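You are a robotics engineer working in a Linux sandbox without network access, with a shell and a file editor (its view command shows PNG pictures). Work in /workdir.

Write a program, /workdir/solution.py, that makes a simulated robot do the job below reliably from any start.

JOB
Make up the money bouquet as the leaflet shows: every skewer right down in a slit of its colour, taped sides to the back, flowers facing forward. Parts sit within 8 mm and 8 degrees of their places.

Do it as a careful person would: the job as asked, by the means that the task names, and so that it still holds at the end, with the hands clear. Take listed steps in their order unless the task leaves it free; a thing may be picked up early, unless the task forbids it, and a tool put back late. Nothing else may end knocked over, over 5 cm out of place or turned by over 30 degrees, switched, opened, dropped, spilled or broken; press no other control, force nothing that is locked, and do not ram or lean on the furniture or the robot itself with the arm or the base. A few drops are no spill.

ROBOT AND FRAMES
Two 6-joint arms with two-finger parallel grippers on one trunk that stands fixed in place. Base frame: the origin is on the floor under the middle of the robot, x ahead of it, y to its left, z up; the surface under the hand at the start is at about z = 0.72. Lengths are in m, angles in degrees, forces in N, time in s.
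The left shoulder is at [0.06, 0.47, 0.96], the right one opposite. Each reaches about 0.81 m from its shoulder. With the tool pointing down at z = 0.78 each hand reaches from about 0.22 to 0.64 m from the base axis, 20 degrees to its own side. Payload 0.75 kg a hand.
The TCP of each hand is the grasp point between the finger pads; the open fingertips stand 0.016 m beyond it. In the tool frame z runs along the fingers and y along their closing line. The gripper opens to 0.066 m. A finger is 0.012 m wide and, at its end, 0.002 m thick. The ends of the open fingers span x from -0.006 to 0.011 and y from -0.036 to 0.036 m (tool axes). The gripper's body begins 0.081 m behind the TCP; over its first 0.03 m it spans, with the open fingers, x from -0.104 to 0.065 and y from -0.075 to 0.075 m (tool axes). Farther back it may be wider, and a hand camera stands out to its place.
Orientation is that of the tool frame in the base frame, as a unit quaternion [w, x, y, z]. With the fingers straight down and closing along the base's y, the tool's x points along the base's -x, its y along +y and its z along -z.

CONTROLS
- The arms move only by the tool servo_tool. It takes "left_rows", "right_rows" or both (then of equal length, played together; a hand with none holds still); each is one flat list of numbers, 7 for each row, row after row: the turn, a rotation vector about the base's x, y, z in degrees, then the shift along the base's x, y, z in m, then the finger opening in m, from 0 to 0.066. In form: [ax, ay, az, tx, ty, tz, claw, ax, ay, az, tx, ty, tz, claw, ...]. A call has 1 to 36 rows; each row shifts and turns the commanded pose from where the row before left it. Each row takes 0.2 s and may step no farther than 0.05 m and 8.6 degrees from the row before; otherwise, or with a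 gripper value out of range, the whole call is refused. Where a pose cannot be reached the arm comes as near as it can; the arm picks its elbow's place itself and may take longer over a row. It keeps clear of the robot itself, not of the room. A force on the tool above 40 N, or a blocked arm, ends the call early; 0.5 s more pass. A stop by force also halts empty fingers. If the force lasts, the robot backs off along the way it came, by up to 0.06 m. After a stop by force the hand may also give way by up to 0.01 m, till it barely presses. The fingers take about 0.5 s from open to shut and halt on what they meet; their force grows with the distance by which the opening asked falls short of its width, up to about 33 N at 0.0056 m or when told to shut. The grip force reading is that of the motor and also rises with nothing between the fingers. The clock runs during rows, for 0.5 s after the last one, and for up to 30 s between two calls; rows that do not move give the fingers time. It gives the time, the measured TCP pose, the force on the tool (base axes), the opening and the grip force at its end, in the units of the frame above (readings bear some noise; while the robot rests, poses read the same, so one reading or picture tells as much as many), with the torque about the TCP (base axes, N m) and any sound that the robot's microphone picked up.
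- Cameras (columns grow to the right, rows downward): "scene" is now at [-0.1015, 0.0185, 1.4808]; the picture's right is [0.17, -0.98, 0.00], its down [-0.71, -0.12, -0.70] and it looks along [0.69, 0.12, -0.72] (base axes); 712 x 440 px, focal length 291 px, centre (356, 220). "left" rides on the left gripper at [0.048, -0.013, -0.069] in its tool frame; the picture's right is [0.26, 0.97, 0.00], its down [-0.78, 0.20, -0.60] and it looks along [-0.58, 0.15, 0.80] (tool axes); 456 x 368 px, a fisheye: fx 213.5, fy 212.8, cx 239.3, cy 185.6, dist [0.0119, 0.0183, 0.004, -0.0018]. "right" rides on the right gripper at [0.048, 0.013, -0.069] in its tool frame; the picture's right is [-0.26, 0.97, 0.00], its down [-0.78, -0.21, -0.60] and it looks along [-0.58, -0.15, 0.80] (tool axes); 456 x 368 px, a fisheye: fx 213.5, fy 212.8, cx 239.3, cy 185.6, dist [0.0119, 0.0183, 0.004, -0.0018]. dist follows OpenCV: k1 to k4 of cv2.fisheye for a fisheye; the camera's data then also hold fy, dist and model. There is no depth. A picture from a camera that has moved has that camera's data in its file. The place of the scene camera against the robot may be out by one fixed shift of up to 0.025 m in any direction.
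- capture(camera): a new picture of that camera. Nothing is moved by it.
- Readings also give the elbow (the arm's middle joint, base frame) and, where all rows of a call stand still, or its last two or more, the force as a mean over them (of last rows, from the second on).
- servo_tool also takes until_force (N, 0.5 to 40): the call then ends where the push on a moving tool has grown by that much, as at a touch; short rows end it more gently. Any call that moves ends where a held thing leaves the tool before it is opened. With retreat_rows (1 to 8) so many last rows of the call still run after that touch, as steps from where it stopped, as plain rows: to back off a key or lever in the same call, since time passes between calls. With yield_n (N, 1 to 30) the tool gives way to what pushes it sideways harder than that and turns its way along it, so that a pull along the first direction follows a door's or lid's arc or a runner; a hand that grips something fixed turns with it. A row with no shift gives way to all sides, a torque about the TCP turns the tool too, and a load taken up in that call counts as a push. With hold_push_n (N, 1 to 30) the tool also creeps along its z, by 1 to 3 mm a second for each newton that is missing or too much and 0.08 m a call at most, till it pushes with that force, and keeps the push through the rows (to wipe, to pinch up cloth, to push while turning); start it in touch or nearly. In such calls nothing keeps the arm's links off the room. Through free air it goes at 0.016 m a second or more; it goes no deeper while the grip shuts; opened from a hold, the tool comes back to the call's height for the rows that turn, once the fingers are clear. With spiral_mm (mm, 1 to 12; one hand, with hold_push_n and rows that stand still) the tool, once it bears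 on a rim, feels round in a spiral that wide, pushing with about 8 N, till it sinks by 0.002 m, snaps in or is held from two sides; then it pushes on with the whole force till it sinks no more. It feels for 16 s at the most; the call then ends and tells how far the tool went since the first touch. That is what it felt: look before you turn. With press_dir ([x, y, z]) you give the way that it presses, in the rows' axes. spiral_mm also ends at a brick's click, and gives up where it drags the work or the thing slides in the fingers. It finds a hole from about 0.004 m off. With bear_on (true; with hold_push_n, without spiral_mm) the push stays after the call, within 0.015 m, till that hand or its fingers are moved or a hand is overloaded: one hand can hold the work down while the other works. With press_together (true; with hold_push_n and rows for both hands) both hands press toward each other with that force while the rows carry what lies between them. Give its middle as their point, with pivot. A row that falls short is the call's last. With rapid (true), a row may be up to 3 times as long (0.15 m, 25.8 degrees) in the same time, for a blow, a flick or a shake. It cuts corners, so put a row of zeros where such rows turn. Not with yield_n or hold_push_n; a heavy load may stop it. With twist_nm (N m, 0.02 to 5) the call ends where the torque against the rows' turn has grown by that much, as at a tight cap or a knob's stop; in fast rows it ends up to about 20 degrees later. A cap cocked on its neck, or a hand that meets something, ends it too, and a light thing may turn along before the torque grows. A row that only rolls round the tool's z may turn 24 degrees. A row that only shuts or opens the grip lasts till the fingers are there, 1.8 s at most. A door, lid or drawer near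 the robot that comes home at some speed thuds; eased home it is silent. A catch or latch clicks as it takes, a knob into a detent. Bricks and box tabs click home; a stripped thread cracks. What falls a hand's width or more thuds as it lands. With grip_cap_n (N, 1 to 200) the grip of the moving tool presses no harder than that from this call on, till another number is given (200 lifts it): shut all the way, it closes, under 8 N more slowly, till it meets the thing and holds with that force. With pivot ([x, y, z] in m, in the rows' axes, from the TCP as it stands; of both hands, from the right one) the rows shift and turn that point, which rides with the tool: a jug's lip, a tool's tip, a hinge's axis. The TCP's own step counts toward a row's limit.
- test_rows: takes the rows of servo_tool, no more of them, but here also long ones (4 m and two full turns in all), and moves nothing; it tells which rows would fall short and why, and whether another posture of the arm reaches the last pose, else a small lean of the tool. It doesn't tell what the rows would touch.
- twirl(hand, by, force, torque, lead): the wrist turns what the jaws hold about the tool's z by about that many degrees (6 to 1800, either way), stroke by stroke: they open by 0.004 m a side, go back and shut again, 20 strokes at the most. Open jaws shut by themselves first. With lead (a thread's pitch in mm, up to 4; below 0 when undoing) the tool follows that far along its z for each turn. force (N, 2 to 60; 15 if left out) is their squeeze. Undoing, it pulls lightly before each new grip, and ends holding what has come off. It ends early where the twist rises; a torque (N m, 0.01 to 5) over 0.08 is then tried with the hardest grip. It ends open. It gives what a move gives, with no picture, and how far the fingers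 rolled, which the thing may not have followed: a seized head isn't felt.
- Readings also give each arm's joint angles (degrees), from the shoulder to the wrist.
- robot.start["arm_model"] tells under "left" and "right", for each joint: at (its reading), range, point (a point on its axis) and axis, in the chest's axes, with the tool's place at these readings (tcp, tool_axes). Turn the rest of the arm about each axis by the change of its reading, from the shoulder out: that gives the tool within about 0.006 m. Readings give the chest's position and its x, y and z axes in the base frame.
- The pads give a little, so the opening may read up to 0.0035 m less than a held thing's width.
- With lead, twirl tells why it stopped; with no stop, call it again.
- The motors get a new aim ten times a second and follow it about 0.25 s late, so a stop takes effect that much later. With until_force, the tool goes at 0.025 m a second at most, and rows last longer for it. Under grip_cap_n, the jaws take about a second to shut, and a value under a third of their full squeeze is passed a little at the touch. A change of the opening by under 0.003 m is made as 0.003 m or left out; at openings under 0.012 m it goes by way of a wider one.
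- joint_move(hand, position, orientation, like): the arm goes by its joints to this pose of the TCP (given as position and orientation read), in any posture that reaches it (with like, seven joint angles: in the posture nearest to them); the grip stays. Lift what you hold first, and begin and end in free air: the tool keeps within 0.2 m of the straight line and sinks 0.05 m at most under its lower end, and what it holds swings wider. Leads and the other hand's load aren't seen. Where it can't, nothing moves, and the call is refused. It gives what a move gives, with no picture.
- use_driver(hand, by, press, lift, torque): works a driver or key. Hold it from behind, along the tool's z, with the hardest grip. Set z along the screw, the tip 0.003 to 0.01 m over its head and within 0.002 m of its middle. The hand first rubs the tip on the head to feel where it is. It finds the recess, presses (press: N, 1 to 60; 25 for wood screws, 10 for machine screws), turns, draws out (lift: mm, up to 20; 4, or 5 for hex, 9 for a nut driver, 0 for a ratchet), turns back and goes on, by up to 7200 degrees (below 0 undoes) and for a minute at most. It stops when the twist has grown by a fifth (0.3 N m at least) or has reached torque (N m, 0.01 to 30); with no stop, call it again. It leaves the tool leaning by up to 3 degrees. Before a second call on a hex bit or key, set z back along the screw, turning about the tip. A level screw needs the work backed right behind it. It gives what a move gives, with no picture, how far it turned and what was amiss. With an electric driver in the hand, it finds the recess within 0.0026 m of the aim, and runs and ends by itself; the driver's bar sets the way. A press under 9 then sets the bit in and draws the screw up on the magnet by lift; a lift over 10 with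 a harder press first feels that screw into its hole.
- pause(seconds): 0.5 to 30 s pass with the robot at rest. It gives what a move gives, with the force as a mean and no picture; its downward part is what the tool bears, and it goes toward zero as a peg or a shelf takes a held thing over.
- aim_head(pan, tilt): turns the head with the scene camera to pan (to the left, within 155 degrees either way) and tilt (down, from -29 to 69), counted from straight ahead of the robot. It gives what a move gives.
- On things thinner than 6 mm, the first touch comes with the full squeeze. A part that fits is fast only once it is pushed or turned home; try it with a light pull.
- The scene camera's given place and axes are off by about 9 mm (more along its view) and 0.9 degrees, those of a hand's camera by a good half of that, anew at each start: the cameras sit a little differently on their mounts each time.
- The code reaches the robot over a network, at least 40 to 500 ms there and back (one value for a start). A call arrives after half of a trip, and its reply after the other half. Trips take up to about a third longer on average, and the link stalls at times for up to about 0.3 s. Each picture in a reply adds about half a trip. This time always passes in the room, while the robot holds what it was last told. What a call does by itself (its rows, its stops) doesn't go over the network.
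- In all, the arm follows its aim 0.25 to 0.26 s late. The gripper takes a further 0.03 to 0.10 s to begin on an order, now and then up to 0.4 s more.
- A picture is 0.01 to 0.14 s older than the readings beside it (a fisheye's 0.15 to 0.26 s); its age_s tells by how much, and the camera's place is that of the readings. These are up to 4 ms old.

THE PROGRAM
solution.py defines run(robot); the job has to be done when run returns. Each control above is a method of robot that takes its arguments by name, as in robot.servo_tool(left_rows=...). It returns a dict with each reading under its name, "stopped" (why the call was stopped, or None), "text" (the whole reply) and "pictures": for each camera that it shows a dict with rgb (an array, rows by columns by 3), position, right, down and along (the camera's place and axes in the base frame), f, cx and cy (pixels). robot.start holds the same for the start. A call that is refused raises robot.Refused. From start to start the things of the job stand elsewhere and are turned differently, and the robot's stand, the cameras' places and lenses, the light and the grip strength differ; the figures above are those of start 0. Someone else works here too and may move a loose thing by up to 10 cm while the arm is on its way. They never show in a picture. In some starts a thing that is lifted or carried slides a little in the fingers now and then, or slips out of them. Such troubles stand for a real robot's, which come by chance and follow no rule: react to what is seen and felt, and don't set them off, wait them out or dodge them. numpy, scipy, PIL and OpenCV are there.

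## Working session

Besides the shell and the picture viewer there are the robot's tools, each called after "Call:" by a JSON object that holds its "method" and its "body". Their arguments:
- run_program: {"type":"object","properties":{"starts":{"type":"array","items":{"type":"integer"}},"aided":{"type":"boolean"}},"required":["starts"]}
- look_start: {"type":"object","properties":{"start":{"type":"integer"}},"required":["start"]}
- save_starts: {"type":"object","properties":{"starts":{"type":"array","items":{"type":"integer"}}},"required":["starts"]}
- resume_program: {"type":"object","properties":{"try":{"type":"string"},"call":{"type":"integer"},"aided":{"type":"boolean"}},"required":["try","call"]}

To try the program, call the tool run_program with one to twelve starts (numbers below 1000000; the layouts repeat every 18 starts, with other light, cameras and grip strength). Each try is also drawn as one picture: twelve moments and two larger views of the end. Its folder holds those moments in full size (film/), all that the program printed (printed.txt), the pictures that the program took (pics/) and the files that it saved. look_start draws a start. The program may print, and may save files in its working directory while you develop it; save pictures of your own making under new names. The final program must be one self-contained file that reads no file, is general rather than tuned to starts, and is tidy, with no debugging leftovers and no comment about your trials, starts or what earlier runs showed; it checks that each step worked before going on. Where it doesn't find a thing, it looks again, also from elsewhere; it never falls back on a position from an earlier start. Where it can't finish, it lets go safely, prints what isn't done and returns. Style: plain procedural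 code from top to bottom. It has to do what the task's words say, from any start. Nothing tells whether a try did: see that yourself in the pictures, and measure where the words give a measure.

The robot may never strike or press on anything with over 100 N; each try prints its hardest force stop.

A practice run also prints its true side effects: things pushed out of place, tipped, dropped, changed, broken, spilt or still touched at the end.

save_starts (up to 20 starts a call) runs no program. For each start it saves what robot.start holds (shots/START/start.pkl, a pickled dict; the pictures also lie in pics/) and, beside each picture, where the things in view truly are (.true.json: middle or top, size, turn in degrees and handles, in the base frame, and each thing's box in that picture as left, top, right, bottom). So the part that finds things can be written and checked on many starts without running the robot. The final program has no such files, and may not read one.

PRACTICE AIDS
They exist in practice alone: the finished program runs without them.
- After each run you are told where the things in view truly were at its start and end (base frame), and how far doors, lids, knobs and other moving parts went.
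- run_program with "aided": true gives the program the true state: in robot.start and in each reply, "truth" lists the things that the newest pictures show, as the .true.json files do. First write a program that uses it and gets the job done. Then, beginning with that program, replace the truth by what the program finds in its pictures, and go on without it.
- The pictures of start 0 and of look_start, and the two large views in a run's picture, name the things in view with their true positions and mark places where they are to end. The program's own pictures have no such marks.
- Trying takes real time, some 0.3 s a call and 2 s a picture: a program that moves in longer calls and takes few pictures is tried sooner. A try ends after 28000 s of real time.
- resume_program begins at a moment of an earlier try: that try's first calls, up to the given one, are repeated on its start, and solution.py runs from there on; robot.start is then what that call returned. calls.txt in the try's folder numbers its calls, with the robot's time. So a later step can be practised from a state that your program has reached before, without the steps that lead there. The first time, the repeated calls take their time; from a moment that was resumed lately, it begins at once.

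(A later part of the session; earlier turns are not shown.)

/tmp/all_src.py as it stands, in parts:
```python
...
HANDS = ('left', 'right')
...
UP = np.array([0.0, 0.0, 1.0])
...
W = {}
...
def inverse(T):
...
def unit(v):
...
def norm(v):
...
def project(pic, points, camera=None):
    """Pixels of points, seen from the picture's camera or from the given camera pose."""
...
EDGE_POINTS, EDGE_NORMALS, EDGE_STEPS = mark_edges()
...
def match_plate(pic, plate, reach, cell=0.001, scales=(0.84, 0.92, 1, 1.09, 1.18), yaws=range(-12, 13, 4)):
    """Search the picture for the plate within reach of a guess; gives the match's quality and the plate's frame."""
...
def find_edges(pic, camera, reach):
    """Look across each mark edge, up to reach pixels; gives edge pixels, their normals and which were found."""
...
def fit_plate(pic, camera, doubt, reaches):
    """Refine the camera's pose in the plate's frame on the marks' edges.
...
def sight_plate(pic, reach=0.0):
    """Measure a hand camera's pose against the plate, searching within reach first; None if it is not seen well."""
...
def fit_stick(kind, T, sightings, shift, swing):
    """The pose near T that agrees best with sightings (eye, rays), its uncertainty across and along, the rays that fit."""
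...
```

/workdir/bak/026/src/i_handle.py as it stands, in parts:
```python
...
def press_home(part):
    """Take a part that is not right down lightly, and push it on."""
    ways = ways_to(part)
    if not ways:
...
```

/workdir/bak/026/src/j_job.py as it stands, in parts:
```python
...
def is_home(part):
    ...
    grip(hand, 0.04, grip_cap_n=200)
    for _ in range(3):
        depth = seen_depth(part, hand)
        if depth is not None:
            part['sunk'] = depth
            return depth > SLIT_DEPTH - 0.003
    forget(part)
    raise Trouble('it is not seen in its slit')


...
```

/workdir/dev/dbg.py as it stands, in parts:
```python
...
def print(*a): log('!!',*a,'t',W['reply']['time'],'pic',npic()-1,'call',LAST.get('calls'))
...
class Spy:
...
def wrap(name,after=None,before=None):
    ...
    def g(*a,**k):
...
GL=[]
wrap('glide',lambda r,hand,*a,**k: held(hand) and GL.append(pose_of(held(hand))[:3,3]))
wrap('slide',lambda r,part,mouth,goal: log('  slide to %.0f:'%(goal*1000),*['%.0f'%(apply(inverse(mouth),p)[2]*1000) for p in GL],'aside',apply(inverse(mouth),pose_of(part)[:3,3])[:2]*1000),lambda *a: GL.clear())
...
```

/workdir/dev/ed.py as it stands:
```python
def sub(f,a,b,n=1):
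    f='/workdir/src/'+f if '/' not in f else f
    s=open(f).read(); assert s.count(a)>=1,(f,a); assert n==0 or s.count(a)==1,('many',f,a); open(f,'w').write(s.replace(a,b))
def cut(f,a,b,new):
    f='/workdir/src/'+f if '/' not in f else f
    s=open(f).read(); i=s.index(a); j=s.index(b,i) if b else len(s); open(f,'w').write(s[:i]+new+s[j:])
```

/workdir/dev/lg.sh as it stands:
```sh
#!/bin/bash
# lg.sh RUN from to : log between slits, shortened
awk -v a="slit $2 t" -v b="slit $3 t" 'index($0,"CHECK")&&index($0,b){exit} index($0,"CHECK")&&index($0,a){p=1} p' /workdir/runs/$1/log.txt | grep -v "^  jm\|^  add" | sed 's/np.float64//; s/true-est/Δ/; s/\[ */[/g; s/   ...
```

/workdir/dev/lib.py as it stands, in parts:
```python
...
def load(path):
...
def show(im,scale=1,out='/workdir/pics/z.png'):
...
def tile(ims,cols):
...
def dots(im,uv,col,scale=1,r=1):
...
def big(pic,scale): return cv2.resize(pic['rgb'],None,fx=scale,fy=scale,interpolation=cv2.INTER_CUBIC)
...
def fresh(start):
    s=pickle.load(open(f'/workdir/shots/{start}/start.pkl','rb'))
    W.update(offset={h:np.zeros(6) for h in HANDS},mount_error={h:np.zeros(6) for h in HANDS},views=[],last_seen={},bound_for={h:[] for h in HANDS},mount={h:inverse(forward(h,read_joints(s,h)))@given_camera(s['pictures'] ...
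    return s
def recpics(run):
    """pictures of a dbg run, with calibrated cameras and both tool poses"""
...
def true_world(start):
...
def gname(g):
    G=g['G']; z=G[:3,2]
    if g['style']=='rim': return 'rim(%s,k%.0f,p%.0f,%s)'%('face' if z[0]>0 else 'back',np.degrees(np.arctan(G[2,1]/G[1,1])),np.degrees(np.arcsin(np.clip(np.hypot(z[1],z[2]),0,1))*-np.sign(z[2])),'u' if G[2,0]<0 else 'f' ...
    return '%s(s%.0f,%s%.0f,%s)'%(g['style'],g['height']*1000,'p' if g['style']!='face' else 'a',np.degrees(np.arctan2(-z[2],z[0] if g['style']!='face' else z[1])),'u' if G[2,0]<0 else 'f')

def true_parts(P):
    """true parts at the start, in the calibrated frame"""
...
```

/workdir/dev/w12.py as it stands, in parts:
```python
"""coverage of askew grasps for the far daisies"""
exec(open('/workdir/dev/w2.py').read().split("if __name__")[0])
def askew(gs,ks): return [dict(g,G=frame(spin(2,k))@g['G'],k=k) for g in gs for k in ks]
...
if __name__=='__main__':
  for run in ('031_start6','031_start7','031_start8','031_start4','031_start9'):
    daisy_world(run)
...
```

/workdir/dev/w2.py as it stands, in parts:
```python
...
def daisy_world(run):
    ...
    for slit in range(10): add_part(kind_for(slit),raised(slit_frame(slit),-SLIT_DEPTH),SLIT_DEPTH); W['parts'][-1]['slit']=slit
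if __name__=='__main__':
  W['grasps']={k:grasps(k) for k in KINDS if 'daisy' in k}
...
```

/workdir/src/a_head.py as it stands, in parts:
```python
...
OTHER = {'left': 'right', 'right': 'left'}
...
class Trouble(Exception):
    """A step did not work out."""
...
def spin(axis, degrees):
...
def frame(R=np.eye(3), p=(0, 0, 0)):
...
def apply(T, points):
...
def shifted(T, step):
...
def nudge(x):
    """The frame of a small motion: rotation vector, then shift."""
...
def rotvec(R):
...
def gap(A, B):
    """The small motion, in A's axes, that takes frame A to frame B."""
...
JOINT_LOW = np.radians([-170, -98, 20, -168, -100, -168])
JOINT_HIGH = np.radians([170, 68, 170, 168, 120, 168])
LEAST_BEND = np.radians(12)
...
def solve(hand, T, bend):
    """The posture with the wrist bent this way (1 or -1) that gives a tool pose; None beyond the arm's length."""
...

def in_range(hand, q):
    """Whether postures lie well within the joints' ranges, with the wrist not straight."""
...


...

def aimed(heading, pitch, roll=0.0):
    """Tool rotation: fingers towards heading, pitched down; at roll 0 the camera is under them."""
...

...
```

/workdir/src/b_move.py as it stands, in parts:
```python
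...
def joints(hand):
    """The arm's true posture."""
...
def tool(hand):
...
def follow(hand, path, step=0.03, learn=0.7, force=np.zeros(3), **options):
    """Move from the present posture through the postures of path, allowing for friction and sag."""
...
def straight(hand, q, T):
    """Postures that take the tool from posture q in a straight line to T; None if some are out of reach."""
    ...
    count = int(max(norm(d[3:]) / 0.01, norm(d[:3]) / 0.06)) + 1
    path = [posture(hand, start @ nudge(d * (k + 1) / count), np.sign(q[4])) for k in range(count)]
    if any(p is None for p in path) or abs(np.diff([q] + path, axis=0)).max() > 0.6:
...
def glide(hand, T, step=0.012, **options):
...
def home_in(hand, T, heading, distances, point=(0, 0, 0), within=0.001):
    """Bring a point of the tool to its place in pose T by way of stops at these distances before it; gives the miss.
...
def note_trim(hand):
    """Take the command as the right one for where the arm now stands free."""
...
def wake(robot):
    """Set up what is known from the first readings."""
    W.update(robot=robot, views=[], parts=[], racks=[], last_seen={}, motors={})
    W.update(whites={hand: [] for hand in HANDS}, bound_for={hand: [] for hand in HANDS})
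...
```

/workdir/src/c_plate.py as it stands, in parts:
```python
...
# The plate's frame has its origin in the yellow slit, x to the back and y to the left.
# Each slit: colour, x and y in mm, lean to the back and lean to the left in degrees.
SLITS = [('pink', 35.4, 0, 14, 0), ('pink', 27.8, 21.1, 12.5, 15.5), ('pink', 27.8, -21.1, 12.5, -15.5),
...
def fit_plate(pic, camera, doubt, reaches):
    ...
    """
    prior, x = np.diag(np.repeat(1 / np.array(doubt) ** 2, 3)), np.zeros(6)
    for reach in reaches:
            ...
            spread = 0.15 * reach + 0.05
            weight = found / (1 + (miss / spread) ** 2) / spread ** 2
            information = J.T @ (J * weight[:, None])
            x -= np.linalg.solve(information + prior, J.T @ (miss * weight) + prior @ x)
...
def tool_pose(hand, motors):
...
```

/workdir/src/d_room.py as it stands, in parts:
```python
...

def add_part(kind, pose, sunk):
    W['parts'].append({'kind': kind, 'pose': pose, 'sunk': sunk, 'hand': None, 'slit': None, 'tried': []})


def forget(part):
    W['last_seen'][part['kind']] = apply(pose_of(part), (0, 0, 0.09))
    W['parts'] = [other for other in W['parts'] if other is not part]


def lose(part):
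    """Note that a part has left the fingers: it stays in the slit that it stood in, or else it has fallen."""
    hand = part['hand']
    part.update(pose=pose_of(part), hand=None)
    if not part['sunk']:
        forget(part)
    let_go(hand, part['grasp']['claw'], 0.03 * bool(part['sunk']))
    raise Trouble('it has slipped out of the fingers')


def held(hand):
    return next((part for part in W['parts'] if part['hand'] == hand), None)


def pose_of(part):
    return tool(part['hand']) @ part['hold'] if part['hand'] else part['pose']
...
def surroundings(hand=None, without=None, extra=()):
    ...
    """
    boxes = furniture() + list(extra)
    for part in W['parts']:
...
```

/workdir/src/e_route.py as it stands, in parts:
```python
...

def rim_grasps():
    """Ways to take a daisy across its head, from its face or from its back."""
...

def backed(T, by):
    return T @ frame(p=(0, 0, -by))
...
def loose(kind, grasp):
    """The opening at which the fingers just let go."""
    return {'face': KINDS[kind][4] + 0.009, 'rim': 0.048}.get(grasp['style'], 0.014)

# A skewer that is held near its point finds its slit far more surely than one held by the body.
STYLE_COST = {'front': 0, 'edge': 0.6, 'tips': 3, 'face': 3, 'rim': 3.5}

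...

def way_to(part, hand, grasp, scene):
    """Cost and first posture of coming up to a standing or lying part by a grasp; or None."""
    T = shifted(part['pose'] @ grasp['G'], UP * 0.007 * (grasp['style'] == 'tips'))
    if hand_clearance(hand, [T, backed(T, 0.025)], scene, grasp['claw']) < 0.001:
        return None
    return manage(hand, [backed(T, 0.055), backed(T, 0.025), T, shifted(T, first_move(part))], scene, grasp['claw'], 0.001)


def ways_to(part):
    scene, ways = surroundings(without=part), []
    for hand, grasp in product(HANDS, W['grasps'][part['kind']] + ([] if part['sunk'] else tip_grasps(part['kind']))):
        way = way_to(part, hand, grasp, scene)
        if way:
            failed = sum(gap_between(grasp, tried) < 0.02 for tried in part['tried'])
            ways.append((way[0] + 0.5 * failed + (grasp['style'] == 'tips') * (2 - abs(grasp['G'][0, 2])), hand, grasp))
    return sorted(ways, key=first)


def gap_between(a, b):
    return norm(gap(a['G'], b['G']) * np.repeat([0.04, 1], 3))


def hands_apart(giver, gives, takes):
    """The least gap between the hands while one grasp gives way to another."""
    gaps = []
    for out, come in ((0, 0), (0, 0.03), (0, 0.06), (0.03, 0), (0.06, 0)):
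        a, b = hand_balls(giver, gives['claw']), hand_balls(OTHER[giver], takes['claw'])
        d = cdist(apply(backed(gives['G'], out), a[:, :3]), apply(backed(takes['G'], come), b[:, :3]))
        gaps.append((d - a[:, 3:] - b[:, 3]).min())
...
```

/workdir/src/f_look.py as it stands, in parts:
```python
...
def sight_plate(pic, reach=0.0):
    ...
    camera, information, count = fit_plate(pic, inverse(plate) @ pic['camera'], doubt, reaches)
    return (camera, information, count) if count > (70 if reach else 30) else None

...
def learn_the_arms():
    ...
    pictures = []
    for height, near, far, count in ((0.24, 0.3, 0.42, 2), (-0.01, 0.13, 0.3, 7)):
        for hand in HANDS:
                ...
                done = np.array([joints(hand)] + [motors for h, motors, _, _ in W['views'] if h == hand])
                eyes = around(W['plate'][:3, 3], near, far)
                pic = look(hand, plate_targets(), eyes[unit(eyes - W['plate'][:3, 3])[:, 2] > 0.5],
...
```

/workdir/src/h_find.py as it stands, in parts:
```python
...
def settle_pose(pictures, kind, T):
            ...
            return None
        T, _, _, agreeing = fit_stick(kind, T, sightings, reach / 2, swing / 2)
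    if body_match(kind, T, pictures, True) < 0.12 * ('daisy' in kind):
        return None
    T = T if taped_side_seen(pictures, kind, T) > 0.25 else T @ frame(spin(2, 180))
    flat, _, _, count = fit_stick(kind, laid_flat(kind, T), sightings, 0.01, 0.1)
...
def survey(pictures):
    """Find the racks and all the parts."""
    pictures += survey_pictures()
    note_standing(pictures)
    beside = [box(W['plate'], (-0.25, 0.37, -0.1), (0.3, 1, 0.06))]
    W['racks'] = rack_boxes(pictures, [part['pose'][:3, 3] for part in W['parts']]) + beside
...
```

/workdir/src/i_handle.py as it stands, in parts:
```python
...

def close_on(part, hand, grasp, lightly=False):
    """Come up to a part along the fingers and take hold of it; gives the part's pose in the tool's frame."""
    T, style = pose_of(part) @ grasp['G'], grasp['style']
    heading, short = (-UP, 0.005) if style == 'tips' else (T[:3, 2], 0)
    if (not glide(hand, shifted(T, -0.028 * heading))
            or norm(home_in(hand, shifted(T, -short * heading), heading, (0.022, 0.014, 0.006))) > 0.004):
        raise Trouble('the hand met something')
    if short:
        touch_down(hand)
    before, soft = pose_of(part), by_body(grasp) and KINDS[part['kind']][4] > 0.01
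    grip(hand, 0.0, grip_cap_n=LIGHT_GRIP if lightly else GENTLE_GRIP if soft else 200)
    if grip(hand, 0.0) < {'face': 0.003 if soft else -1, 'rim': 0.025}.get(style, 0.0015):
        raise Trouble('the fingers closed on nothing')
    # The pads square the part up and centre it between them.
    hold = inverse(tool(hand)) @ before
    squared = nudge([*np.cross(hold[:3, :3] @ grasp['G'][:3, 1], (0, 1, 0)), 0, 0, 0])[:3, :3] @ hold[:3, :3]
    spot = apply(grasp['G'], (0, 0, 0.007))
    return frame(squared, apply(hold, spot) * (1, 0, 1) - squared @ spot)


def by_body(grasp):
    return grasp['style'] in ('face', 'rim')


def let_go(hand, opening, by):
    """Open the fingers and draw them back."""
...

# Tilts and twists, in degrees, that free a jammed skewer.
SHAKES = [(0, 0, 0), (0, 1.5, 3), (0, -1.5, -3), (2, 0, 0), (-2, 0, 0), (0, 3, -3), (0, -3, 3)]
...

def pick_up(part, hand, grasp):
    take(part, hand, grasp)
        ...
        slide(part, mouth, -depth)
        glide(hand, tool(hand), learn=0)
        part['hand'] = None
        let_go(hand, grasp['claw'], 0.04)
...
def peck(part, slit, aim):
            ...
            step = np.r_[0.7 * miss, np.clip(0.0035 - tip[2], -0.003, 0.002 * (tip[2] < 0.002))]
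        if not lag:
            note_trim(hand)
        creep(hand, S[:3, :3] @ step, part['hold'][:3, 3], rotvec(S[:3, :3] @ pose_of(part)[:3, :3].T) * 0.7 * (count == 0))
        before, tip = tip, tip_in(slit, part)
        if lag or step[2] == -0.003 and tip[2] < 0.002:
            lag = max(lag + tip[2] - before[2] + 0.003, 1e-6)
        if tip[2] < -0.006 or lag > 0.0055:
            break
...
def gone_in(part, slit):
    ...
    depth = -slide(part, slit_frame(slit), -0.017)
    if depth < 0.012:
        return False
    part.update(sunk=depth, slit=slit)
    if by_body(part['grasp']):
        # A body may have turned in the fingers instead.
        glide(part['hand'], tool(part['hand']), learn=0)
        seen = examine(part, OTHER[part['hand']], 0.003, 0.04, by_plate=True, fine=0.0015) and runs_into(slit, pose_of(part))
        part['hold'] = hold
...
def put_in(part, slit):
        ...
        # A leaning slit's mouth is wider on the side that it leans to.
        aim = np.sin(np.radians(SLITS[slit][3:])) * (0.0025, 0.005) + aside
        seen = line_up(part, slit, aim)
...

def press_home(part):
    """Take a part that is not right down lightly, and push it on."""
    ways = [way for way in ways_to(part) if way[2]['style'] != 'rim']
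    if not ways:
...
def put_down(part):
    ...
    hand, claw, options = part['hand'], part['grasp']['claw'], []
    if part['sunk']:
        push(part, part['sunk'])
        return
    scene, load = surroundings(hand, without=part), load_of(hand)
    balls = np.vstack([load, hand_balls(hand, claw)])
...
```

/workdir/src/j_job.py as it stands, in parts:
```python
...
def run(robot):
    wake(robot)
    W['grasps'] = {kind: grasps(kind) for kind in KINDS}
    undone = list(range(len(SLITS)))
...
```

```bash
cd /workdir; cat > /tmp/c.py <<'E'
exec(open('/workdir/dev/lib.py').read())
for st in (4,6,1,11):
    P=recpics('031_start%d'%st); used=[v[1] for v in W['views']]; out=[]
    for i,p in enumerate(P[1:19],1):
        if p['name'] not in HANDS: continue
        ok=any(norm(u-p['extra']['motors'][p['name']])<1e-9 for u in used)
        if not ok:
            W['plate']=p['extra']['plate']; q,pl=match_plate(p,W['plate'],0.04); q2,pl2=match_plate(p,W['plate'],0.12)
            c=fit_plate(p,inverse(pl)@p['camera'],(0.1,0.02),(8,6,4,3,2,1.5,1.5))[2]
            out.append('%d%s q%.2f/%.2f n%d d%.2f'%(i,p['name'][0],q,q2,c,norm(p['camera'][:3,3]-W['plate'][:3,3])))
    print(st,out)
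E
OPENBLAS_NUM_THREADS=1 python3 /tmp/c.py; grep -h "^plate" runs/031_start*/log.txt | sed 's/\[ */[/g; s/  */ /g' | cut -c1-140
```

```text
4 ['1l q0.81/0.81 n61 d0.40', '2l q0.28/0.44 n48 d0.41', '4r q0.79/0.79 n45 d0.39', '6l q0.70/0.70 n63 d0.20', '10l q0.86/0.86 n64 d0.23', '18r q0.85/0.85 n70 d0.18']
6 ['1l q0.82/0.82 n65 d0.41', '18r q0.00/0.11 n0 d0.22']
1 ['1r q0.88/0.88 n70 d0.42', '17r q0.00/0.15 n0 d0.22', '18r q0.07/0.17 n0 d0.23']
11 ['1r q0.80/0.86 n50 d0.42', '2r q0.82/0.82 n52 d0.42', '17r q0.00/0.17 n0 d0.23', '18r q0.08/0.15 n0 d0.20']
plate [486.6 18. 801.8] off [0.6 -2. 4.8] 18 offsets [0. -0.2 -0.4 -0.3 1.2 -2.9] [-0.6 -0.6 0.3 0.6 1. 3.2]
plate [544.1 -77.8 803.8] off [8.1 2.2 6.8] 15 offsets [-1.4 -0.4 -0.3 2. 0.7 0.2] [1.2 -0.5 -0.4 -2.9 -1.7 -0.3]
plate [493.1 -78.2 800.8] off [7.1 1.8 3.8] 17 offsets [0.8 0.4 -1.3 -3.7 1.1 -3.7] [1.3 -0.3 0.2 -3.3 -2.7 -1.4]
plate [540.2 -91.3 802.6] off [4.2 -11.3 5.6] 14 offsets [-1.2 -0.8 0. 5. -1.4 1.3] [-1.1 -0.9 0.8 -0.7 1. 2.6]
plate [435. 19.2 796.5] off [-1. -0.8 -0.5] 18 offsets [1.1 0.4 -0.2 -3.2 0.2 2.1] [-1.4 0.3 -0.5 2.2 2.6 0.6]
plate [486.3 -134.9 801. ] off [-0.7 -4.9 4. ] 16 offsets [-0.1 0.3 -1. 0.2 1.6 -0.1] [-2. -0.8 0.5 2.9 1.9 1.9]
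plate [448.4 -30.6 798.7] off [12.4 -0.6 1.7] 12 offsets [-2.1 0.7 -1.9 1.9 2.3 0.3] [-2. -0.3 -0.1 4. -1.3 1.3]
plate [492.4 25.1 803.6] off [6.4 5.1 6.6] 17 offsets [-0.6 -0.6 0.2 -0.8 0.7 0.1] [-0.5 -0.7 -0.2 1.6 -0.7 1. ]
plate [496.6 -75.7 804.4] off [10.6 4.3 7.4] 16 offsets [0.3 -0.2 -0.5 -4.3 1.3 -0.7] [-0.1 -0.8 -0. 0.8 -2.6 0.6]
plate [542.6 -33.5 801.5] off [6.6 -3.5 4.5] 17 offsets [1.2 0.9 -2. -3.7 0.3 -1.8] [-0.1 -0.2 -0.2 -1.7 0.3 -6. ]
plate [439.7 70.9 798.4] off [3.7 0.9 1.4] 18 offsets [-0.2 0.4 -0.9 -0.7 1. 1.6] [0.4 -0.1 0.3 -1.3 -1.1 -1.8]
plate [438.5 72.5 794.4] off [2.5 2.5 -2.6] 18 offsets [1.1 0.6 -0.2 -4.2 0.1 0.8] [0.6 0.6 -0.4 -2.2 -0.2 2.2]
```

```bash
cd /workdir; cat > /tmp/c.py <<'E'
exec(open('/workdir/dev/lib.py').read())
P=recpics('031_start4'); ims=[]; print(len(EDGE_POINTS))
for i in (6,10,8,18):
    p=P[i]; W['plate']=p['extra']['plate']; q,pl=match_plate(p,W['plate'],0.04)
    cam,_,n=fit_plate(p,inverse(pl)@p['camera'],(0.1,0.02),(8,6,4,3,2,1.5,1.5)); px,_,found=find_edges(p,cam,1.5)
    c=project(p,(0.005,0,0),cam); im=big(p,3); dots(im,px[found],(0,255,0),3); dots(im,project(p,EDGE_POINTS,cam)[~found],(255,0,0),3); im=np.pad(im,((300,300),(300,300),(0,0))); u,v=(c*3+300).astype(int); ims.append(im[v-220:v+220,u-230:u+230]); print(i,n,found.sum())
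show(tile(ims,4))
E
OPENBLAS_NUM_THREADS=1 python3 /tmp/c.py
```

```text
127
6 63 102
10 64 102
8 113 121
18 70 98
```

View /workdir/pics/z.png

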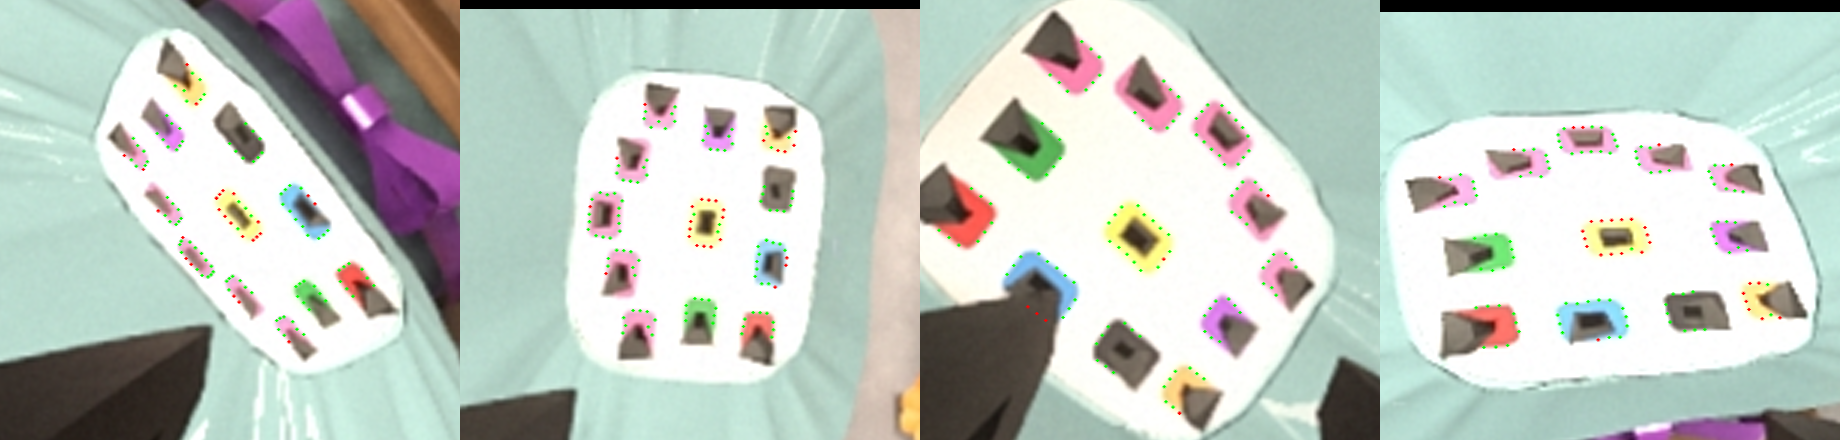

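```bash
cd /workdir; cat dev/w11.py | cut -c1-260; cat > dev/w14.py <<'E'
"""w14.py starts: recalibrate from the recorded pictures, then sight-line misses at the racks"""
exec(open('/workdir/dev/lib.py').read())
for st in sys.argv[1:]:
    run=st if '_' in st else '031_start'+st
    P=recpics(run); REC,w=pickle.load(open(f'/workdir/runs/{run}/rec.pkl','rb')); W['views']=[]; ns=[]
    for p in P[1:19]:
        if p['name'] not in HANDS: continue
        m=p['extra']['motors'][p['name']]; p['camera']=tool_pose(p['name'],m)@camera_in_tool(p['name']); s=sight_plate(p,0.04)
        if s: note_view(p['name'],m,*s[:2]); ns.append(s[2])
    fit=calibrate(); fit=calibrate(); tp=true_parts(P); res={h:[] for h in HANDS}; old={r[1]:r for r in REC if r[0]=='find'}
    for i,r in old.items():
        p=P[i]
        if not r[8] or abs(r[5][0]-0.034)>1e-4 or p['name'] not in HANDS: continue
        cam=tool_pose(p['name'],p['extra']['motors'][p['name']])@camera_in_tool(p['name']); way=cam[:3,:3]@r[2][:3,:3].T@r[8][0]
        q=min((q for q in tp if q['kind']==r[4]),key=lambda q:norm(q['pose'][:3,3]-r[3][:3,3]),default=None)
        if q is None or norm(q['pose'][:3,3]-r[3][:3,3])>0.02: continue
        n=unit(np.cross(way,UP)); res[p['name']].append(np.r_[n[:2],(q['pose'][:3,3]-cam[:3,3])@n*1000])
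    out=[]
    for h in HANDS:
        A=np.array(res[h]); x=np.linalg.lstsq(A[:,:2],A[:,2],rcond=None)[0]; out.append('%s n%d shift %s sd %.1f'%(h[0],len(A),np.round(x,1),np.std(A[:,2]-A[:,:2]@x)))
    print(st,len(ns),'min n',min(ns),'cost/view %.2f'%(fit.cost/len(ns)),*out,flush=True)
E
OPENBLAS_NUM_THREADS=1 python3 dev/w14.py 0 1 2 3 4 5 6 7 8 9 10 11 > /tmp/old.txt 2>&1
python3 - <<'E'
exec(open('/workdir/dev/ed.py').read())
sub('c_plate.py',"prior, x = np.diag(np.repeat(1 / np.array(doubt) ** 2, 3)), np.zeros(6)","prior, x, bloom = np.diag(np.repeat(1 / np.array(doubt) ** 2, 3)), np.zeros(6), 0")
sub('c_plate.py',"""            weight = found / (1 + (miss / spread) ** 2) / spread ** 2
""","""            weight = found / (1 + ((miss - bloom) / spread) ** 2) / spread ** 2
            # In glare all the marks look smaller by the same amount.
            share = weight / (weight.sum() + 8)
            bloom = share @ miss
            J, miss = J - share @ J, miss - bloom
""")
E
OPENBLAS_NUM_THREADS=1 python3 dev/w14.py 0 1 2 3 4 5 6 7 8 9 10 11 > /tmp/new.txt 2>&1; paste -d'\n' /tmp/old.txt /tmp/new.txt | cut -c1-170
```

```text
"""w11.py RUN..: how far sight lines to standing skewers miss the true ones (after a rigid fit of the frame)"""
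exec(open('/workdir/dev/lib.py').read())
for run in sys.argv[1:]:
    REC,w=pickle.load(open(f'/workdir/runs/{run}/rec.pkl','rb')); pics=[r for r in REC if r[0]=='pic']; rows=[]
    start={}
    for p in pics[:30]:
        for t in p[4]['truth'] or []:
            q=true_part(t) if 'carton' not in t['name'] else None
            if q and q['sunk']: start[tuple(np.round(q['pose'][:2,3],2))]=q
    for _,i,cam,T,kind,span,reach,swing,ways in [r for r in REC if r[0]=='find']:
        if ways and abs(span[0]-0.034)<1e-6 and abs(T[1,3]-w['plate'][1,3])>0.2:
            q=min(start.values(),key=lambda q:norm(q['pose'][:3,3]-T[:3,3])); way=unit(np.mean(ways[:2],0)[:2]); n=np.array((-way[1],way[0]))
            rows.append((i,pics[i][1][0],n,(cam[:2,3]-q['pose'][:2,3])@n,q['pose'][:2,3]-w['plate'][:2,3],np.degrees(pics[i][4]['motors'][pics[i][1]])))
    A=np.array([[*n,n@(-p[1],p[0])] for _,_,n,_,p,_ in rows]); b=np.array([r[3] for r in rows]); x=least_squares(lambda x:(A@x-b)*1000,np.zeros(3),loss='cauchy').x; e=(b-A@x)*1000
    print(run,'frame',x*1000,'sd %.1f'%e.std(),*['%d%s:%.0f'%(r[0],r[1],v) for r,v in zip(rows,e) if abs(v)>2.5],len(rows))
    if len(sys.argv)==2:
        for r,v in zip(rows,e): print(r[0],r[1],r[2],'%.1f'%v,r[5].round())
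0 18 min n 104 cost/view 4.61 l n10 shift [0.4 0.7] sd 0.6 r n12 shift [0.9 0. ] sd 1.1
0 18 min n 111 cost/view 4.48 l n10 shift [0.5 0.8] sd 0.6 r n12 shift [0.7 0.2] sd 1.1
1 16 min n 73 cost/view 4.63 l n10 shift [2.8 0.2] sd 1.3 r n11 shift [-2.5  0.1] sd 0.7
1 16 min n 100 cost/view 3.52 l n10 shift [2.9 0.4] sd 1.1 r n11 shift [-2.5  0.1] sd 0.7
2 18 min n 92 cost/view 6.51 l n10 shift [-0.4  1.3] sd 0.4 r n12 shift [2.5 2. ] sd 1.0
2 18 min n 108 cost/view 5.17 l n10 shift [-0.4  1.3] sd 0.4 r n12 shift [2.6 2.1] sd 1.0
3 16 min n 97 cost/view 2.73 l n12 shift [1.3 1.9] sd 1.1 r n11 shift [3.5 0.7] sd 1.0
3 16 min n 100 cost/view 2.49 l n12 shift [1.1 1.8] sd 1.1 r n11 shift [3.3 0.7] sd 1.0
4 12 min n 94 cost/view 5.13 l n14 shift [4.8 1.7] sd 5.5 r n12 shift [3.3 1.1] sd 1.5
4 18 min n 80 cost/view 4.17 l n14 shift [ 6.9 -0.5] sd 2.6 r n12 shift [-0.3  1.2] sd 0.7
5 17 min n 76 cost/view 5.89 l n10 shift [3.3 2. ] sd 1.1 r n11 shift [0.1 0.7] sd 1.1
5 18 min n 77 cost/view 3.62 l n10 shift [3.  1.4] sd 1.0 r n11 shift [0.1 0.9] sd 1.0
6 16 min n 71 cost/view 6.61 l n10 shift [ 3.2 -0.9] sd 1.5 r n10 shift [-0.5 -0.7] sd 0.9
6 17 min n 81 cost/view 4.54 l n10 shift [ 3.  -0.6] sd 1.3 r n10 shift [-1.5 -0.1] sd 0.9
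7 17 min n 83 cost/view 6.46 l n10 shift [-3.1 -0.2] sd 1.6 r n10 shift [2.7 1.5] sd 1.2
7 17 min n 96 cost/view 3.85 l n10 shift [-2.8  0.2] sd 1.1 r n10 shift [1.7 1.6] sd 1.2
8 18 min n 80 cost/view 6.70 l n10 shift [-1.5  0.1] sd 1.1 r n10 shift [ 3.5 -1.7] sd 1.2
8 18 min n 95 cost/view 4.46 l n10 shift [-1.4 -0. ] sd 1.2 r n10 shift [ 2.5 -0.9] sd 1.0
9 18 min n 74 cost/view 6.70 l n10 shift [-0.4  0.3] sd 0.9 r n10 shift [ 1.4 -0.2] sd 1.2
9 18 min n 98 cost/view 5.10 l n10 shift [-0.2  0.3] sd 0.8 r n10 shift [1.3 0.1] sd 1.2
10 17 min n 88 cost/view 5.42 l n10 shift [-0.3 -0.4] sd 1.9 r n11 shift [-1.4 -0.6] sd 0.8
10 17 min n 103 cost/view 4.29 l n10 shift [ 0.2 -0.2] sd 1.8 r n11 shift [-1.3 -0.4] sd 0.8
11 14 min n 91 cost/view 5.63 l n10 shift [-1.5 -0.8] sd 1.0 r n12 shift [ 5.6 -0.7] sd 1.3
11 16 min n 107 cost/view 2.96 l n10 shift [-1.2 -0.8] sd 0.8 r n12 shift [ 5.2 -0.1] sd 1.2
```

```bash
cd /workdir; bash dev/lg.sh 031_start6 9 10 230 | head -14; echo; bash dev/lg.sh 031_start2 6 7 200 | head -34; echo;  bash dev/lg.sh 031_start4 5 6 200 | head -8
```

```text
CHECK 1142 slit 9 t 2287.3 real 1927 cpu 101 pic 155
 examine r True pic 155-156 rot [0.7 -0.4] tip [0. -1.8 -0. ] sd 0.4 6.0 22 Δ [-0.4 0.7 2. ] tilt 1/1 yaw -90
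 PICK greeting ('right', (1.1), 'front(s57,p35,u)')
 grip r 0.0049 32.8
STOPPED 2330.7 servo_tool stopped in row 5 (right hand): the force on the tool passed its limit at 40 N (the readings are from after the stop) [] call 1162
 mv r t 2331.6 to [469.7 -376.5 813.1] err [-1.5 -0.4 -12.2] [0.1 1.5 -0. ] F [6.4, 1.0, -6.0] w 0.0049 STOP
 slide to 18: -22 -22 -12 -1 8 15 16 aside [-1.8 -0.7]
 PUT r front(s57,p35,u) call 1168
REFUSED joint_move it found no way there; nothing moved
 step_aside r call 1169
REFUSED joint_move it found no way there; nothing moved
 step_aside r call 1171
REFUSED joint_move it found no way there; nothing moved
 step_aside r call 1173

CHECK 655 slit 6 t 1444.4 real 1060 cpu 71 pic 90
 examine r True pic 90-91 rot [-0.1 -1.5] tip [-2. -0.5 -0.1] sd 0.7 6.0 22 Δ [4.5 2.7 1.8] tilt 1/1 yaw -90
 PICK crackers ('right', (2.0), 'face(s134,a30,f) > front(s63,p25,u)')
 grip r 0.0116 13.5
STOPPED 1519.1 servo_tool stopped in row 5 (right hand): the held thing left the tool [] call 688
!! green slit: it has slipped out of the fingers t 1523.5 pic 91 call 691
 examine r True pic 92-95 93x 94x rot [-0.8 0.3] tip [2.2 1.8 -0.1] sd 0.8 6.0 22 Δ [5.3 3. -44.5] tilt 1/2 yaw -90
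 PICK crackers ('right', (2.0), 'face(s134,a30,u) > front(s63,p25,u)')
 grip r 0.0 30.3
!! green slit: the fingers closed on nothing t 1579.3 pic 95 call 717
 examine r True pic 96-99 96x 98x rot [0.1 -0. ] tip [1. -2.6 -0. ] sd 1.6 6.0 22 Δ [4.4 5.7 -44.5] tilt 1/2 yaw -90
 PICK crackers ('right', (2.2), 'face(s134,a60,u) > front(s70,p15,u)')
 home r [-0.4 0.4 -2.1]
 grip r 0.0023 16.8
!! green slit: the fingers closed on nothing t 1639.9 pic 99 call 745
 examine r False pic 100-102 100x 101x 102x Δ [4.4 4.7 -44.5] tilt 1/2 yaw -90
!! green slit: it is not where it was t 1669.3 pic 102 call 757
 loose crackers 0 pic 102
 examine r False pic 105-107 105x 106x 107x Δ [-172.5 -125.5 1.5] tilt 1/0 yaw -90
!! green slit: it is not where it was t 1703.9 pic 107 call 773
 loose crackers 0 pic 107
 loose crackers 2 pic 109
 loose crackers 4 0.09 [43.9 -228.3 -10.2] 0.08 [40.8 -304. 32.3] pic 111
STOPPED 1741.7 servo_tool stopped in row 8 (right hand): the force on the tool passed its limit at 53 N (the readings are from after the stop) [] call 787
 mv r t 1742.7 to [558.5 -215.9 837.8] err [3.1 -43.9 10.2] [4. 6.5 -6. ] F [-1.7, -1.5, -0.5] w 0.0403 STOP
 step_aside r call 788
STOPPED 1754.4 servo_tool stopped in row 7 (right hand): the force on the tool passed its limit at 43 N (the readings are from after the stop) [] call 793
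 mv r t 1755.4 to [575.2 -314.1 816.5] err [12.1 57.7 26.8] [-58.2 -76.1 66. ] F [0.4, 0.0, -0.7] w 0.0403 STOP
 step_aside r call 794
 examine r False pic 114-116 114x 115x 116x Δ [-142.2 -71.7 1.5] tilt 1/0 yaw -90
!! green slit: it is not where it was t 1777.4 pic 116 call 806
 loose crackers 0 pic 116
 loose crackers 2 0.10 [77.5 -318.9 13.8] 0.10 [34.7 -300.1 1.9] pic 118
 loose crackers 3 0.13 [30.1 -271.2 13.8] 0.09 [-28.3 -353.5 25.8] pic 121

CHECK 848 slit 5 t 1699.7 real 1338 cpu 79 pic 116
 examine r True pic 116-117 rot [-0.4 -1. ] tip [-3.3 -2.3 -0. ] sd 0.6 6.0 22 Δ [3.7 1.3 1.7] tilt 1/1 yaw -90
 PICK wafers ('right', (1.8), 'face(s156,a60,u) > front(s70,p15,u)')
 home r [-2. -0.1 -3.9]
!! yellow slit: the hand met something t 1752.7 pic 117 call 870
 examine r True pic 118-119 rot [0.4 -0.5] tip [0.6 -1.2 -0. ] sd 0.8 6.0 22 Δ [4. 3.3 1.7] tilt 1/2 yaw -90
 PICK wafers ('right', (1.8), 'face(s156,a60,f) > front(s70,p15,u)')
 grip r 0.0122 16.2
```

```bash
cd /workdir; python3 - <<'E'
exec(open('/workdir/dev/ed.py').read())
# leans
cut('c_plate.py',"# Each slit:","PAINT =","""# Each slit, in the leaflet's order: colour, x and y in mm, lean to the back and lean to the left in degrees.
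SLITS = [('pink', 35.4, 0, 13, 0), ('pink', 27.8, 21.1, 12, 15.5), ('pink', 27.8, -21.1, 12, -15.5),
         ('pink', 20.2, 42.1, 11.3, 30), ('pink', 20.2, -42.1, 11.3, -30),
         ('yellow', 0, 0, 0, 0), ('green', -1.15, 36, 0, 22.7), ('purple', -1.15, -36, 0, -21.5),
         ('black', -24.4, -15.95, -17.5, -12.7), ('blue', -24.3, 11.9, -16, 7),
         ('red', -22.4, 38.85, -16, 36.5), ('orange', -22.4, -38.85, -16, -36.5)]
""")
# lenient reach for short moves
cut('a_head.py',"def in_range(","def aimed(",'''def in_range(hand, q, slack=0):
    """Whether postures lie well within the joints' ranges, with the wrist not straight."""
    motor = q - W['offset'][hand]
    return np.all((motor > JOINT_LOW - slack) & (motor < JOINT_HIGH + slack), -1) & (abs(motor[..., 4]) > LEAST_BEND - slack)


def posture(hand, T, bend, slack=0):
    """The posture for a tool pose, or None if the arm cannot take it."""
    q = solve(hand, T, bend)
    return q if q is not None and in_range(hand, q, slack) and (q[4] - W['offset'][hand][4]) * bend > 0 else None


''')
sub('b_move.py',"nudge(d * (k + 1) / count), np.sign(q[4])) for","nudge(d * (k + 1) / count), np.sign(q[4]), 0.07) for")
sub('b_move.py',"racks=[], last_seen={}, motors={})","racks=[], last_seen={}, shadows={}, motors={})")
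# losing things
cut('d_room.py',"def add_part(","def held(",'''def add_part(kind, pose, sunk):
    W['parts'].append({'kind': kind, 'pose': pose, 'sunk': sunk, 'hand': None, 'slit': None, 'tried': []})
    W['shadows'].pop(kind, None)


def forget(part):
    """Give up a part's place. Where it stood stays an obstacle till it is found again."""
    W['last_seen'][part['kind']] = apply(pose_of(part), (0, 0, 0.09))
    if part['sunk']:
        W['shadows'][part['kind']] = part_boxes(part['kind'], part['pose'])
    W['parts'] = [other for other in W['parts'] if other is not part]


def lose(part):
    """Note that a part has left the fingers: it stays in the slit or rack that it stood in, or else it has fallen."""
    hand = part['hand']
    if not part['sunk']:
        forget(part)
    part['hand'] = None
    let_go(hand, part['grasp']['claw'], 0.03 * bool(part['sunk']))
    raise Trouble('it has slipped out of the fingers')


''')
sub('d_room.py',"boxes = furniture() + list(extra)","boxes = sum(W['shadows'].values(), furniture()) + list(extra)")
# grasps
cut('e_route.py',"def rim_grasps():","def backed(",'''def tip_grasps(kind, heading):
    """Ways to pinch a lying skewer with the very fingertips. Some come askew: the pads then turn it square."""
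    found = []
    for height, pitch, roll in product(np.arange(0.015, KINDS[kind][2] - 0.016, 0.008), range(-50, 51, 10), (0, 180)):
        R, at = aimed(heading, pitch, roll), frame(p=(0, 0, height))
        corner = max([(x, 0, 0.016) for x in (-0.003, 0.01)], key=lambda end: (R @ end)[0] * np.sign(R[0, 2]))
        G = frame(R, np.array([STICK_HALF[0] * np.sign(R[0, 2]), 0, height]) - R @ corner)
        for slew, tilt in ((0, 0), (15, 0), (-15, 0), (32, 0), (-32, 0), (0, 18), (0, -18)):
            found.append({'G': G, 'claw': 0.022, 'style': 'tips', 'height': height,
                          'skew': at @ frame(spin(0, slew) @ spin(2, tilt)) @ inverse(at),
                          'cost': 2 - abs(R[0, 2]) + abs(slew) / 50 + abs(tilt) / 18})
    return found


def squared_up(part, grasp):
    """A part's pose once a grasp has closed on it."""
    return pose_of(part) @ grasp.get('skew', np.eye(4))


def approach(grasp, T):
    """The direction in which the tool comes to pose T."""
    return -UP if grasp['style'] == 'tips' else T[:3, 2]


''')
sub('e_route.py',"    return {'face': KINDS[kind][4] + 0.009, 'rim': 0.048}.get(grasp['style'], 0.014)","    return KINDS[kind][4] + 0.009 if grasp['style'] == 'face' else 0.014")
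sub('e_route.py',", 'face': 3, 'rim': 3.5}",", 'face': 3}")
cut('e_route.py',"def way_to(","def hands_apart(",'''def way_to(part, hand, grasp, scene):
    """Cost and first posture of coming up to a standing or lying part by a grasp; or None."""
    pose = shifted(squared_up(part, grasp), UP * 0.007 * (grasp['style'] == 'tips'))
    T = pose @ grasp['G']
    poses = [shifted(T, -by * approach(grasp, T)) for by in (0.05, 0.025, 0)]
    if hand_clearance(hand, poses[1:], scene, grasp['claw']) < 0.001:
        return None
    way = manage(hand, poses + [shifted(T, first_move(part))], scene, grasp['claw'], 0.001)
    if way and 'skew' in grasp:
        body = part_balls(part['kind'], pose)
        body = body[body[:, 3] > 0.003]
        return way[0] + 100 * max((body[:, 3] - distance(body[:, :3], scene)).max(), 0), way[1]
    return way


def ways_to(part):
    """Cost, hand and grasp of the ways to take a part, best first. Those like ones that have failed cost more."""
    scene, ways = surroundings(without=part), []
    tips = [] if part['sunk'] else tip_grasps(part['kind'], 180 * (part['pose'][2, 0] > 0))
    for hand, grasp in product(HANDS, W['grasps'][part['kind']] + tips):
        way = way_to(part, hand, grasp, scene)
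        if way:
            failed = sum(norm(gap(grasp['G'], tried['G']) * np.repeat([0.04, 1], 3)) < 0.02 for tried in part['tried'])
            ways.append((way[0] + 0.5 * failed + grasp.get('cost', 0), hand, grasp))
    return sorted(ways, key=first)


''')
sub('j_job.py',"{kind: grasps(kind) for kind in KINDS}","{kind: stick_grasps(kind) + face_grasps(kind) for kind in KINDS}")
# calibration
cut('f_look.py',"    for height, near, far, count in","                eyes = around(","""    for height, near, far, wanted in ((0.24, 0.3, 0.42, 2), (-0.01, 0.13, 0.3, 10)):
        for hand in HANDS:
            park(OTHER[hand])
            for _ in range(2 * wanted):
                W['racks'] = []
                sight, W['racks'] = surroundings(hand), unexplored(height)
                done = np.array([joints(hand)] + [motors for h, motors, _, _ in W['views'] if h == hand])
                if len(done) > wanted:
                    break
""")
sub('f_look.py',"count > (70 if reach else 30)","count > (60 if reach else 30)")
# survey
cut('h_find.py',"    pictures += survey_pictures()","    beside =","""    for _ in range(3):
        pictures += survey_pictures()
        note_standing(pictures)
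        if all('daisy' in kind for kind in missing_kinds()):
            break
""")
sub('h_find.py',"""        T, _, _, agreeing = fit_stick(kind, T, sightings, reach / 2, swing / 2)
""","""        T, _, _, agreeing = fit_stick(kind, T, sightings, reach / 2, swing / 2)
        # The point may be hidden: the body's colour tells, too, how far along its line the part lies.
        T = raised(T, max(np.arange(-10, 11) * 0.003, key=lambda s: body_match(kind, raised(T, s), pictures, True) * (1 - 8 * abs(s))))
""")
# handling
cut('i_handle.py',"def close_on(","def let_go(",'''def close_on(part, hand, grasp, lightly=False):
    """Come up to a part and take hold of it; gives the part's pose in the tool's frame."""
    T = squared_up(part, grasp) @ grasp['G']
    heading, short = approach(grasp, T), 0.005 * (grasp['style'] == 'tips')
    if (not glide(hand, shifted(T, -0.028 * heading))
            or norm(home_in(hand, shifted(T, -short * heading), heading, (0.022, 0.014, 0.006))) > 0.005):
        raise Trouble('the hand met something')
    if short:
        touch_down(hand)
    before, soft = squared_up(part, grasp), by_body(grasp) and KINDS[part['kind']][4] > 0.01
    grip(hand, 0.0, grip_cap_n=LIGHT_GRIP if lightly else GENTLE_GRIP if soft else 200)
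    if grip(hand, 0.0) < (0.003 if soft else -1 if by_body(grasp) else 0.0015):
        raise Trouble('the fingers closed on nothing')
    # The pads square the part up and centre it between them.
    hold = inverse(tool(hand)) @ before
    squared = nudge([*np.cross(hold[:3, :3] @ grasp['G'][:3, 1], (0, 1, 0)), 0, 0, 0])[:3, :3] @ hold[:3, :3]
    spot = apply(grasp['G'], (0, 0, 0.007))
    return frame(squared, apply(hold, spot) * (1, 0, 1) - squared @ spot)


def by_body(grasp):
    return grasp['style'] == 'face'


''')
cut('i_handle.py',"# Tilts and twists","def pick_up(",'''# Tilts and twists, in degrees, that free a jammed skewer, and the force along it meanwhile.
SHAKES = [(0, 0, 0), (0, 0, 0), (0, 1.5, 3), (0, -1.5, -3), (2, 0, 0), (-2, 0, 0), (0, 3, -3), (0, -3, 3)]
SHAKE_FORCE = 5


def slide(part, mouth, goal):
    """Move a held part along a slit till its point is at height goal over the mouth, or it jams; gives the height."""
    hand, shakes, stalled = part['hand'], list(SHAKES), False
    height = apply(inverse(mouth), pose_of(part)[:3, 3])[2]
    sign = np.sign(goal - height)
    while shakes and (goal - height) * sign > 0.0015:
        step = sign * 0.003 if stalled else np.clip(goal - height, -0.009, 0.013)
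        aim = mouth @ nudge([*np.radians(shakes[0]), 0, 0, 0]) @ frame(p=(0, 0, height + step))
        path = straight(hand, joints(hand), aim @ inverse(part['hold']))
        if path:
            follow(hand, path, 0.005, learn=0, force=stalled * sign * SHAKE_FORCE * mouth[:3, 2])
        before, height = height, apply(inverse(mouth), pose_of(part)[:3, 3])[2]
        stalled = (height - before) * sign < 0.002
        if stalled:
            shakes = shakes[1:] if abs(goal - height) > 0.0065 else []
    return height


def ease_off(hand):
    """Stop pushing."""
    follow(hand, [joints(hand)], learn=0)


''')
sub('i_handle.py',"        glide(hand, tool(hand), learn=0)\n        part['hand'] = None","        ease_off(hand)\n        part['hand'] = None")
sub('i_handle.py',"        glide(part['hand'], tool(part['hand']), learn=0)\n","        ease_off(part['hand'])\n")
sub('i_handle.py',"    glide(hand, tool(hand), learn=0)\n","    ease_off(hand)\n")
sub('i_handle.py',"""        if not lag:
            note_trim(hand)
""","""        if not lag:
            note_trim(hand)
            pressed_from = tip[:2]
""")
sub('i_handle.py',"        if tip[2] < -0.006 or lag > 0.0055:","        if tip[2] < -0.006 or lag > (0.0055 if norm(tip[:2] - pressed_from) > 0.0018 else 0.012):")
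cut('i_handle.py',"    if depth < 0.012:","    if by_body(part","""    if depth < 0.0095:
        return False
    part.update(sunk=depth, slit=slit, pose=raised(slit_frame(slit), -depth))
""")
cut('i_handle.py',"        aim = np.sin(","def press_home(",'''        aim = aside + (0, 0.0016 * np.sin(np.radians(SLITS[slit][4])))
        try:
            seen = line_up(part, slit, aim)
            entered = seen and peck(part, slit, aim) and gone_in(part, slit)
        except Trouble:
            if part['hand'] and tip_in(slit, part)[2] < 0.02:
                slide(part, S, 0.025)
                part.update(sunk=0, slit=None)
            raise
        doubtful = part['sunk'] or not seen
        # A skewer that cannot be drawn back is in the slit after all.
        if entered or slide(part, S, 0.025 if doubtful else 0.016) < 0.005:
            part.update(sunk=max(-tip_in(slit, part)[2], 0.001), slit=slit)
            push(part, way[2])
            return
        part.update(sunk=0, slit=None)
        if doubtful:
            measure_held(part, by_plate=True)
    raise Trouble('the skewer does not find its slit')


''')
sub('i_handle.py',"    ways = [way for way in ways_to(part) if way[2]['style'] != 'rim']","    ways = ways_to(part)")
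sub('i_handle.py',"""    if part['sunk']:
        push(part, part['sunk'])
        return
    scene, load""","    scene, load")
E
grep -n "rim'" src/*.py; python3 - <<'E'
import re
s=open('/workdir/dev/lib.py').read()
s=s.replace("last_seen={},","last_seen={},shadows={},")
s+="\ndef grasps(k): return stick_grasps(k)+face_grasps(k)\n"
s=s.replace("'u' if G[2,0]<0 else 'f')\n\n","'u' if G[2,0]<0 else 'f')+skname(g)\ndef skname(g): return '' if 'skew' not in g else '<%.0f,%.0f>'%tuple(np.degrees(rotvec(g['skew'][:3,:3]))[[0,2]])\n\n")
open('/workdir/dev/lib.py','w').write(s)
s=open('/workdir/dev/dbg.py').read()
s=s.replace("'u' if G[2,0]<0 else 'f')\ndef checkpoint","('u' if G[2,0]<0 else 'f')+skname(g))\ndef skname(g): return '' if 'skew' not in g or g.get('real') else '<%.0f,%.0f>'%tuple(np.degrees(rotvec(g['skew'][:3,:3]))[[0,2]])\ndef checkpoint")
s=s.replace("wrap('glide',lambda r,hand,*a,**k: held(hand)","wrap('follow',lambda r,hand,*a,**k: held(hand)")
open('/workdir/dev/dbg.py','w').write(s)
E
cat > /tmp/a.py <<'E'
exec(open('/workdir/dev/w2.py').read().split("if __name__")[0])
W['grasps']={k:grasps(k) for k in KINDS if 'daisy' in k}
def rep(tag):
    for slit in (10,11):
        t0=time.time(); p=part_for(slit); T=inverse(W['plate'])@p['pose']; O=ways_to(p); t1=time.time(); r=best_pick(p,slit,ways_in(p,slit))
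        print(tag,slit,'down' if T[2,0]>0 else 'UP',len(O),'%.0fs %.0fs'%(t1-t0,time.time()-t1),'=>',r and (r[1],round(r[0],1),' > '.join(map(gname,r[2]))),flush=True)
        p.update(pose=raised(slit_frame(slit),-SLIT_DEPTH),slit=slit)
for run in ('031_start6','031_start7','031_start8','031_start5'):
    daisy_world(run); rep(run)
for st in (13,16,17):
    true_world(st); W.pop('ways_in',None); W['parts']=[p for p in W['parts'] if 'daisy' in p['kind']]
    for slit in range(10): add_part(kind_for(slit),raised(slit_frame(slit),-SLIT_DEPTH),SLIT_DEPTH); W['parts'][-1]['slit']=slit
    rep(st)
E
OPENBLAS_NUM_THREADS=1 python3 /tmp/a.py
```

```text
src/b_move.py:34:    return q - W['offset'][hand] + friction * way - sag + W['trim'][hand]
src/b_move.py:61:    W['trim'][hand], W['way'][hand] = np.zeros(6), np.zeros(6)
src/b_move.py:101:    W['trim'][hand] = np.clip(W['trim'][hand] + learn * (path[-1] - joints(hand)), -0.035, 0.035)
src/b_move.py:159:    W['trim'][hand] = np.clip(W['trim'][hand] + error, -0.02, 0.02)
src/b_move.py:195:    for key in ('offset', 'mount_error', 'trim', 'way'):
031_start6 10 down 168 1s 2s => ('right', np.float64(6.2), 'edge(s68,p-180,u) > face(s100,a120,f)')
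031_start6 11 down 1156 2s 4s => ('left', np.float64(5.0), 'edge(s18,p-180,u) > face(s100,a75,u)')
031_start7 10 down 26 1s 2s => ('left', np.float64(8.1), 'tips(s63,p160,u)<0,-18> > edge(s18,p-0,u) > face(s100,a120,f)')
031_start7 11 UP 0 1s 2s => None
031_start8 10 down 264 1s 3s => ('right', np.float64(6.3), 'tips(s15,p170,f)<0,0> > face(s100,a120,f)')
031_start8 11 down 738 1s 4s => ('left', np.float64(5.2), 'edge(s18,p-180,f) > face(s100,a75,u)')
031_start5 10 down 977 2s 4s => ('right', np.float64(5.2), 'edge(s38,p-160,f) > face(s100,a120,f)')
031_start5 11 down 1165 2s 4s => ('left', np.float64(5.4), 'edge(s58,p160,f) > face(s100,a75,u)')
13 10 down 1003 2s 4s => ('right', np.float64(5.2), 'edge(s18,p-180,u) > face(s100,a120,f)')
13 11 down 322 1s 3s => ('right', np.float64(6.8), 'tips(s63,p-160,u)<0,0> > edge(s18,p-60,u) > face(s100,a75,u)')
16 10 down 551 1s 3s => ('right', np.float64(5.1), 'edge(s18,p-140,f) > face(s100,a120,f)')
16 11 down 699 1s 3s => ('right', np.float64(6.0), 'edge(s58,p160,u) > edge(s18,p-60,u) > face(s100,a75,u)')
17 10 down 669 1s 3s => ('right', np.float64(4.9), 'edge(s18,p-180,u) > face(s100,a120,f)')
17 11 down 401 1s 3s => ('right', np.float64(6.0), 'edge(s58,p-180,f) > edge(s18,p-0,u) > face(s100,a75,u)')
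```

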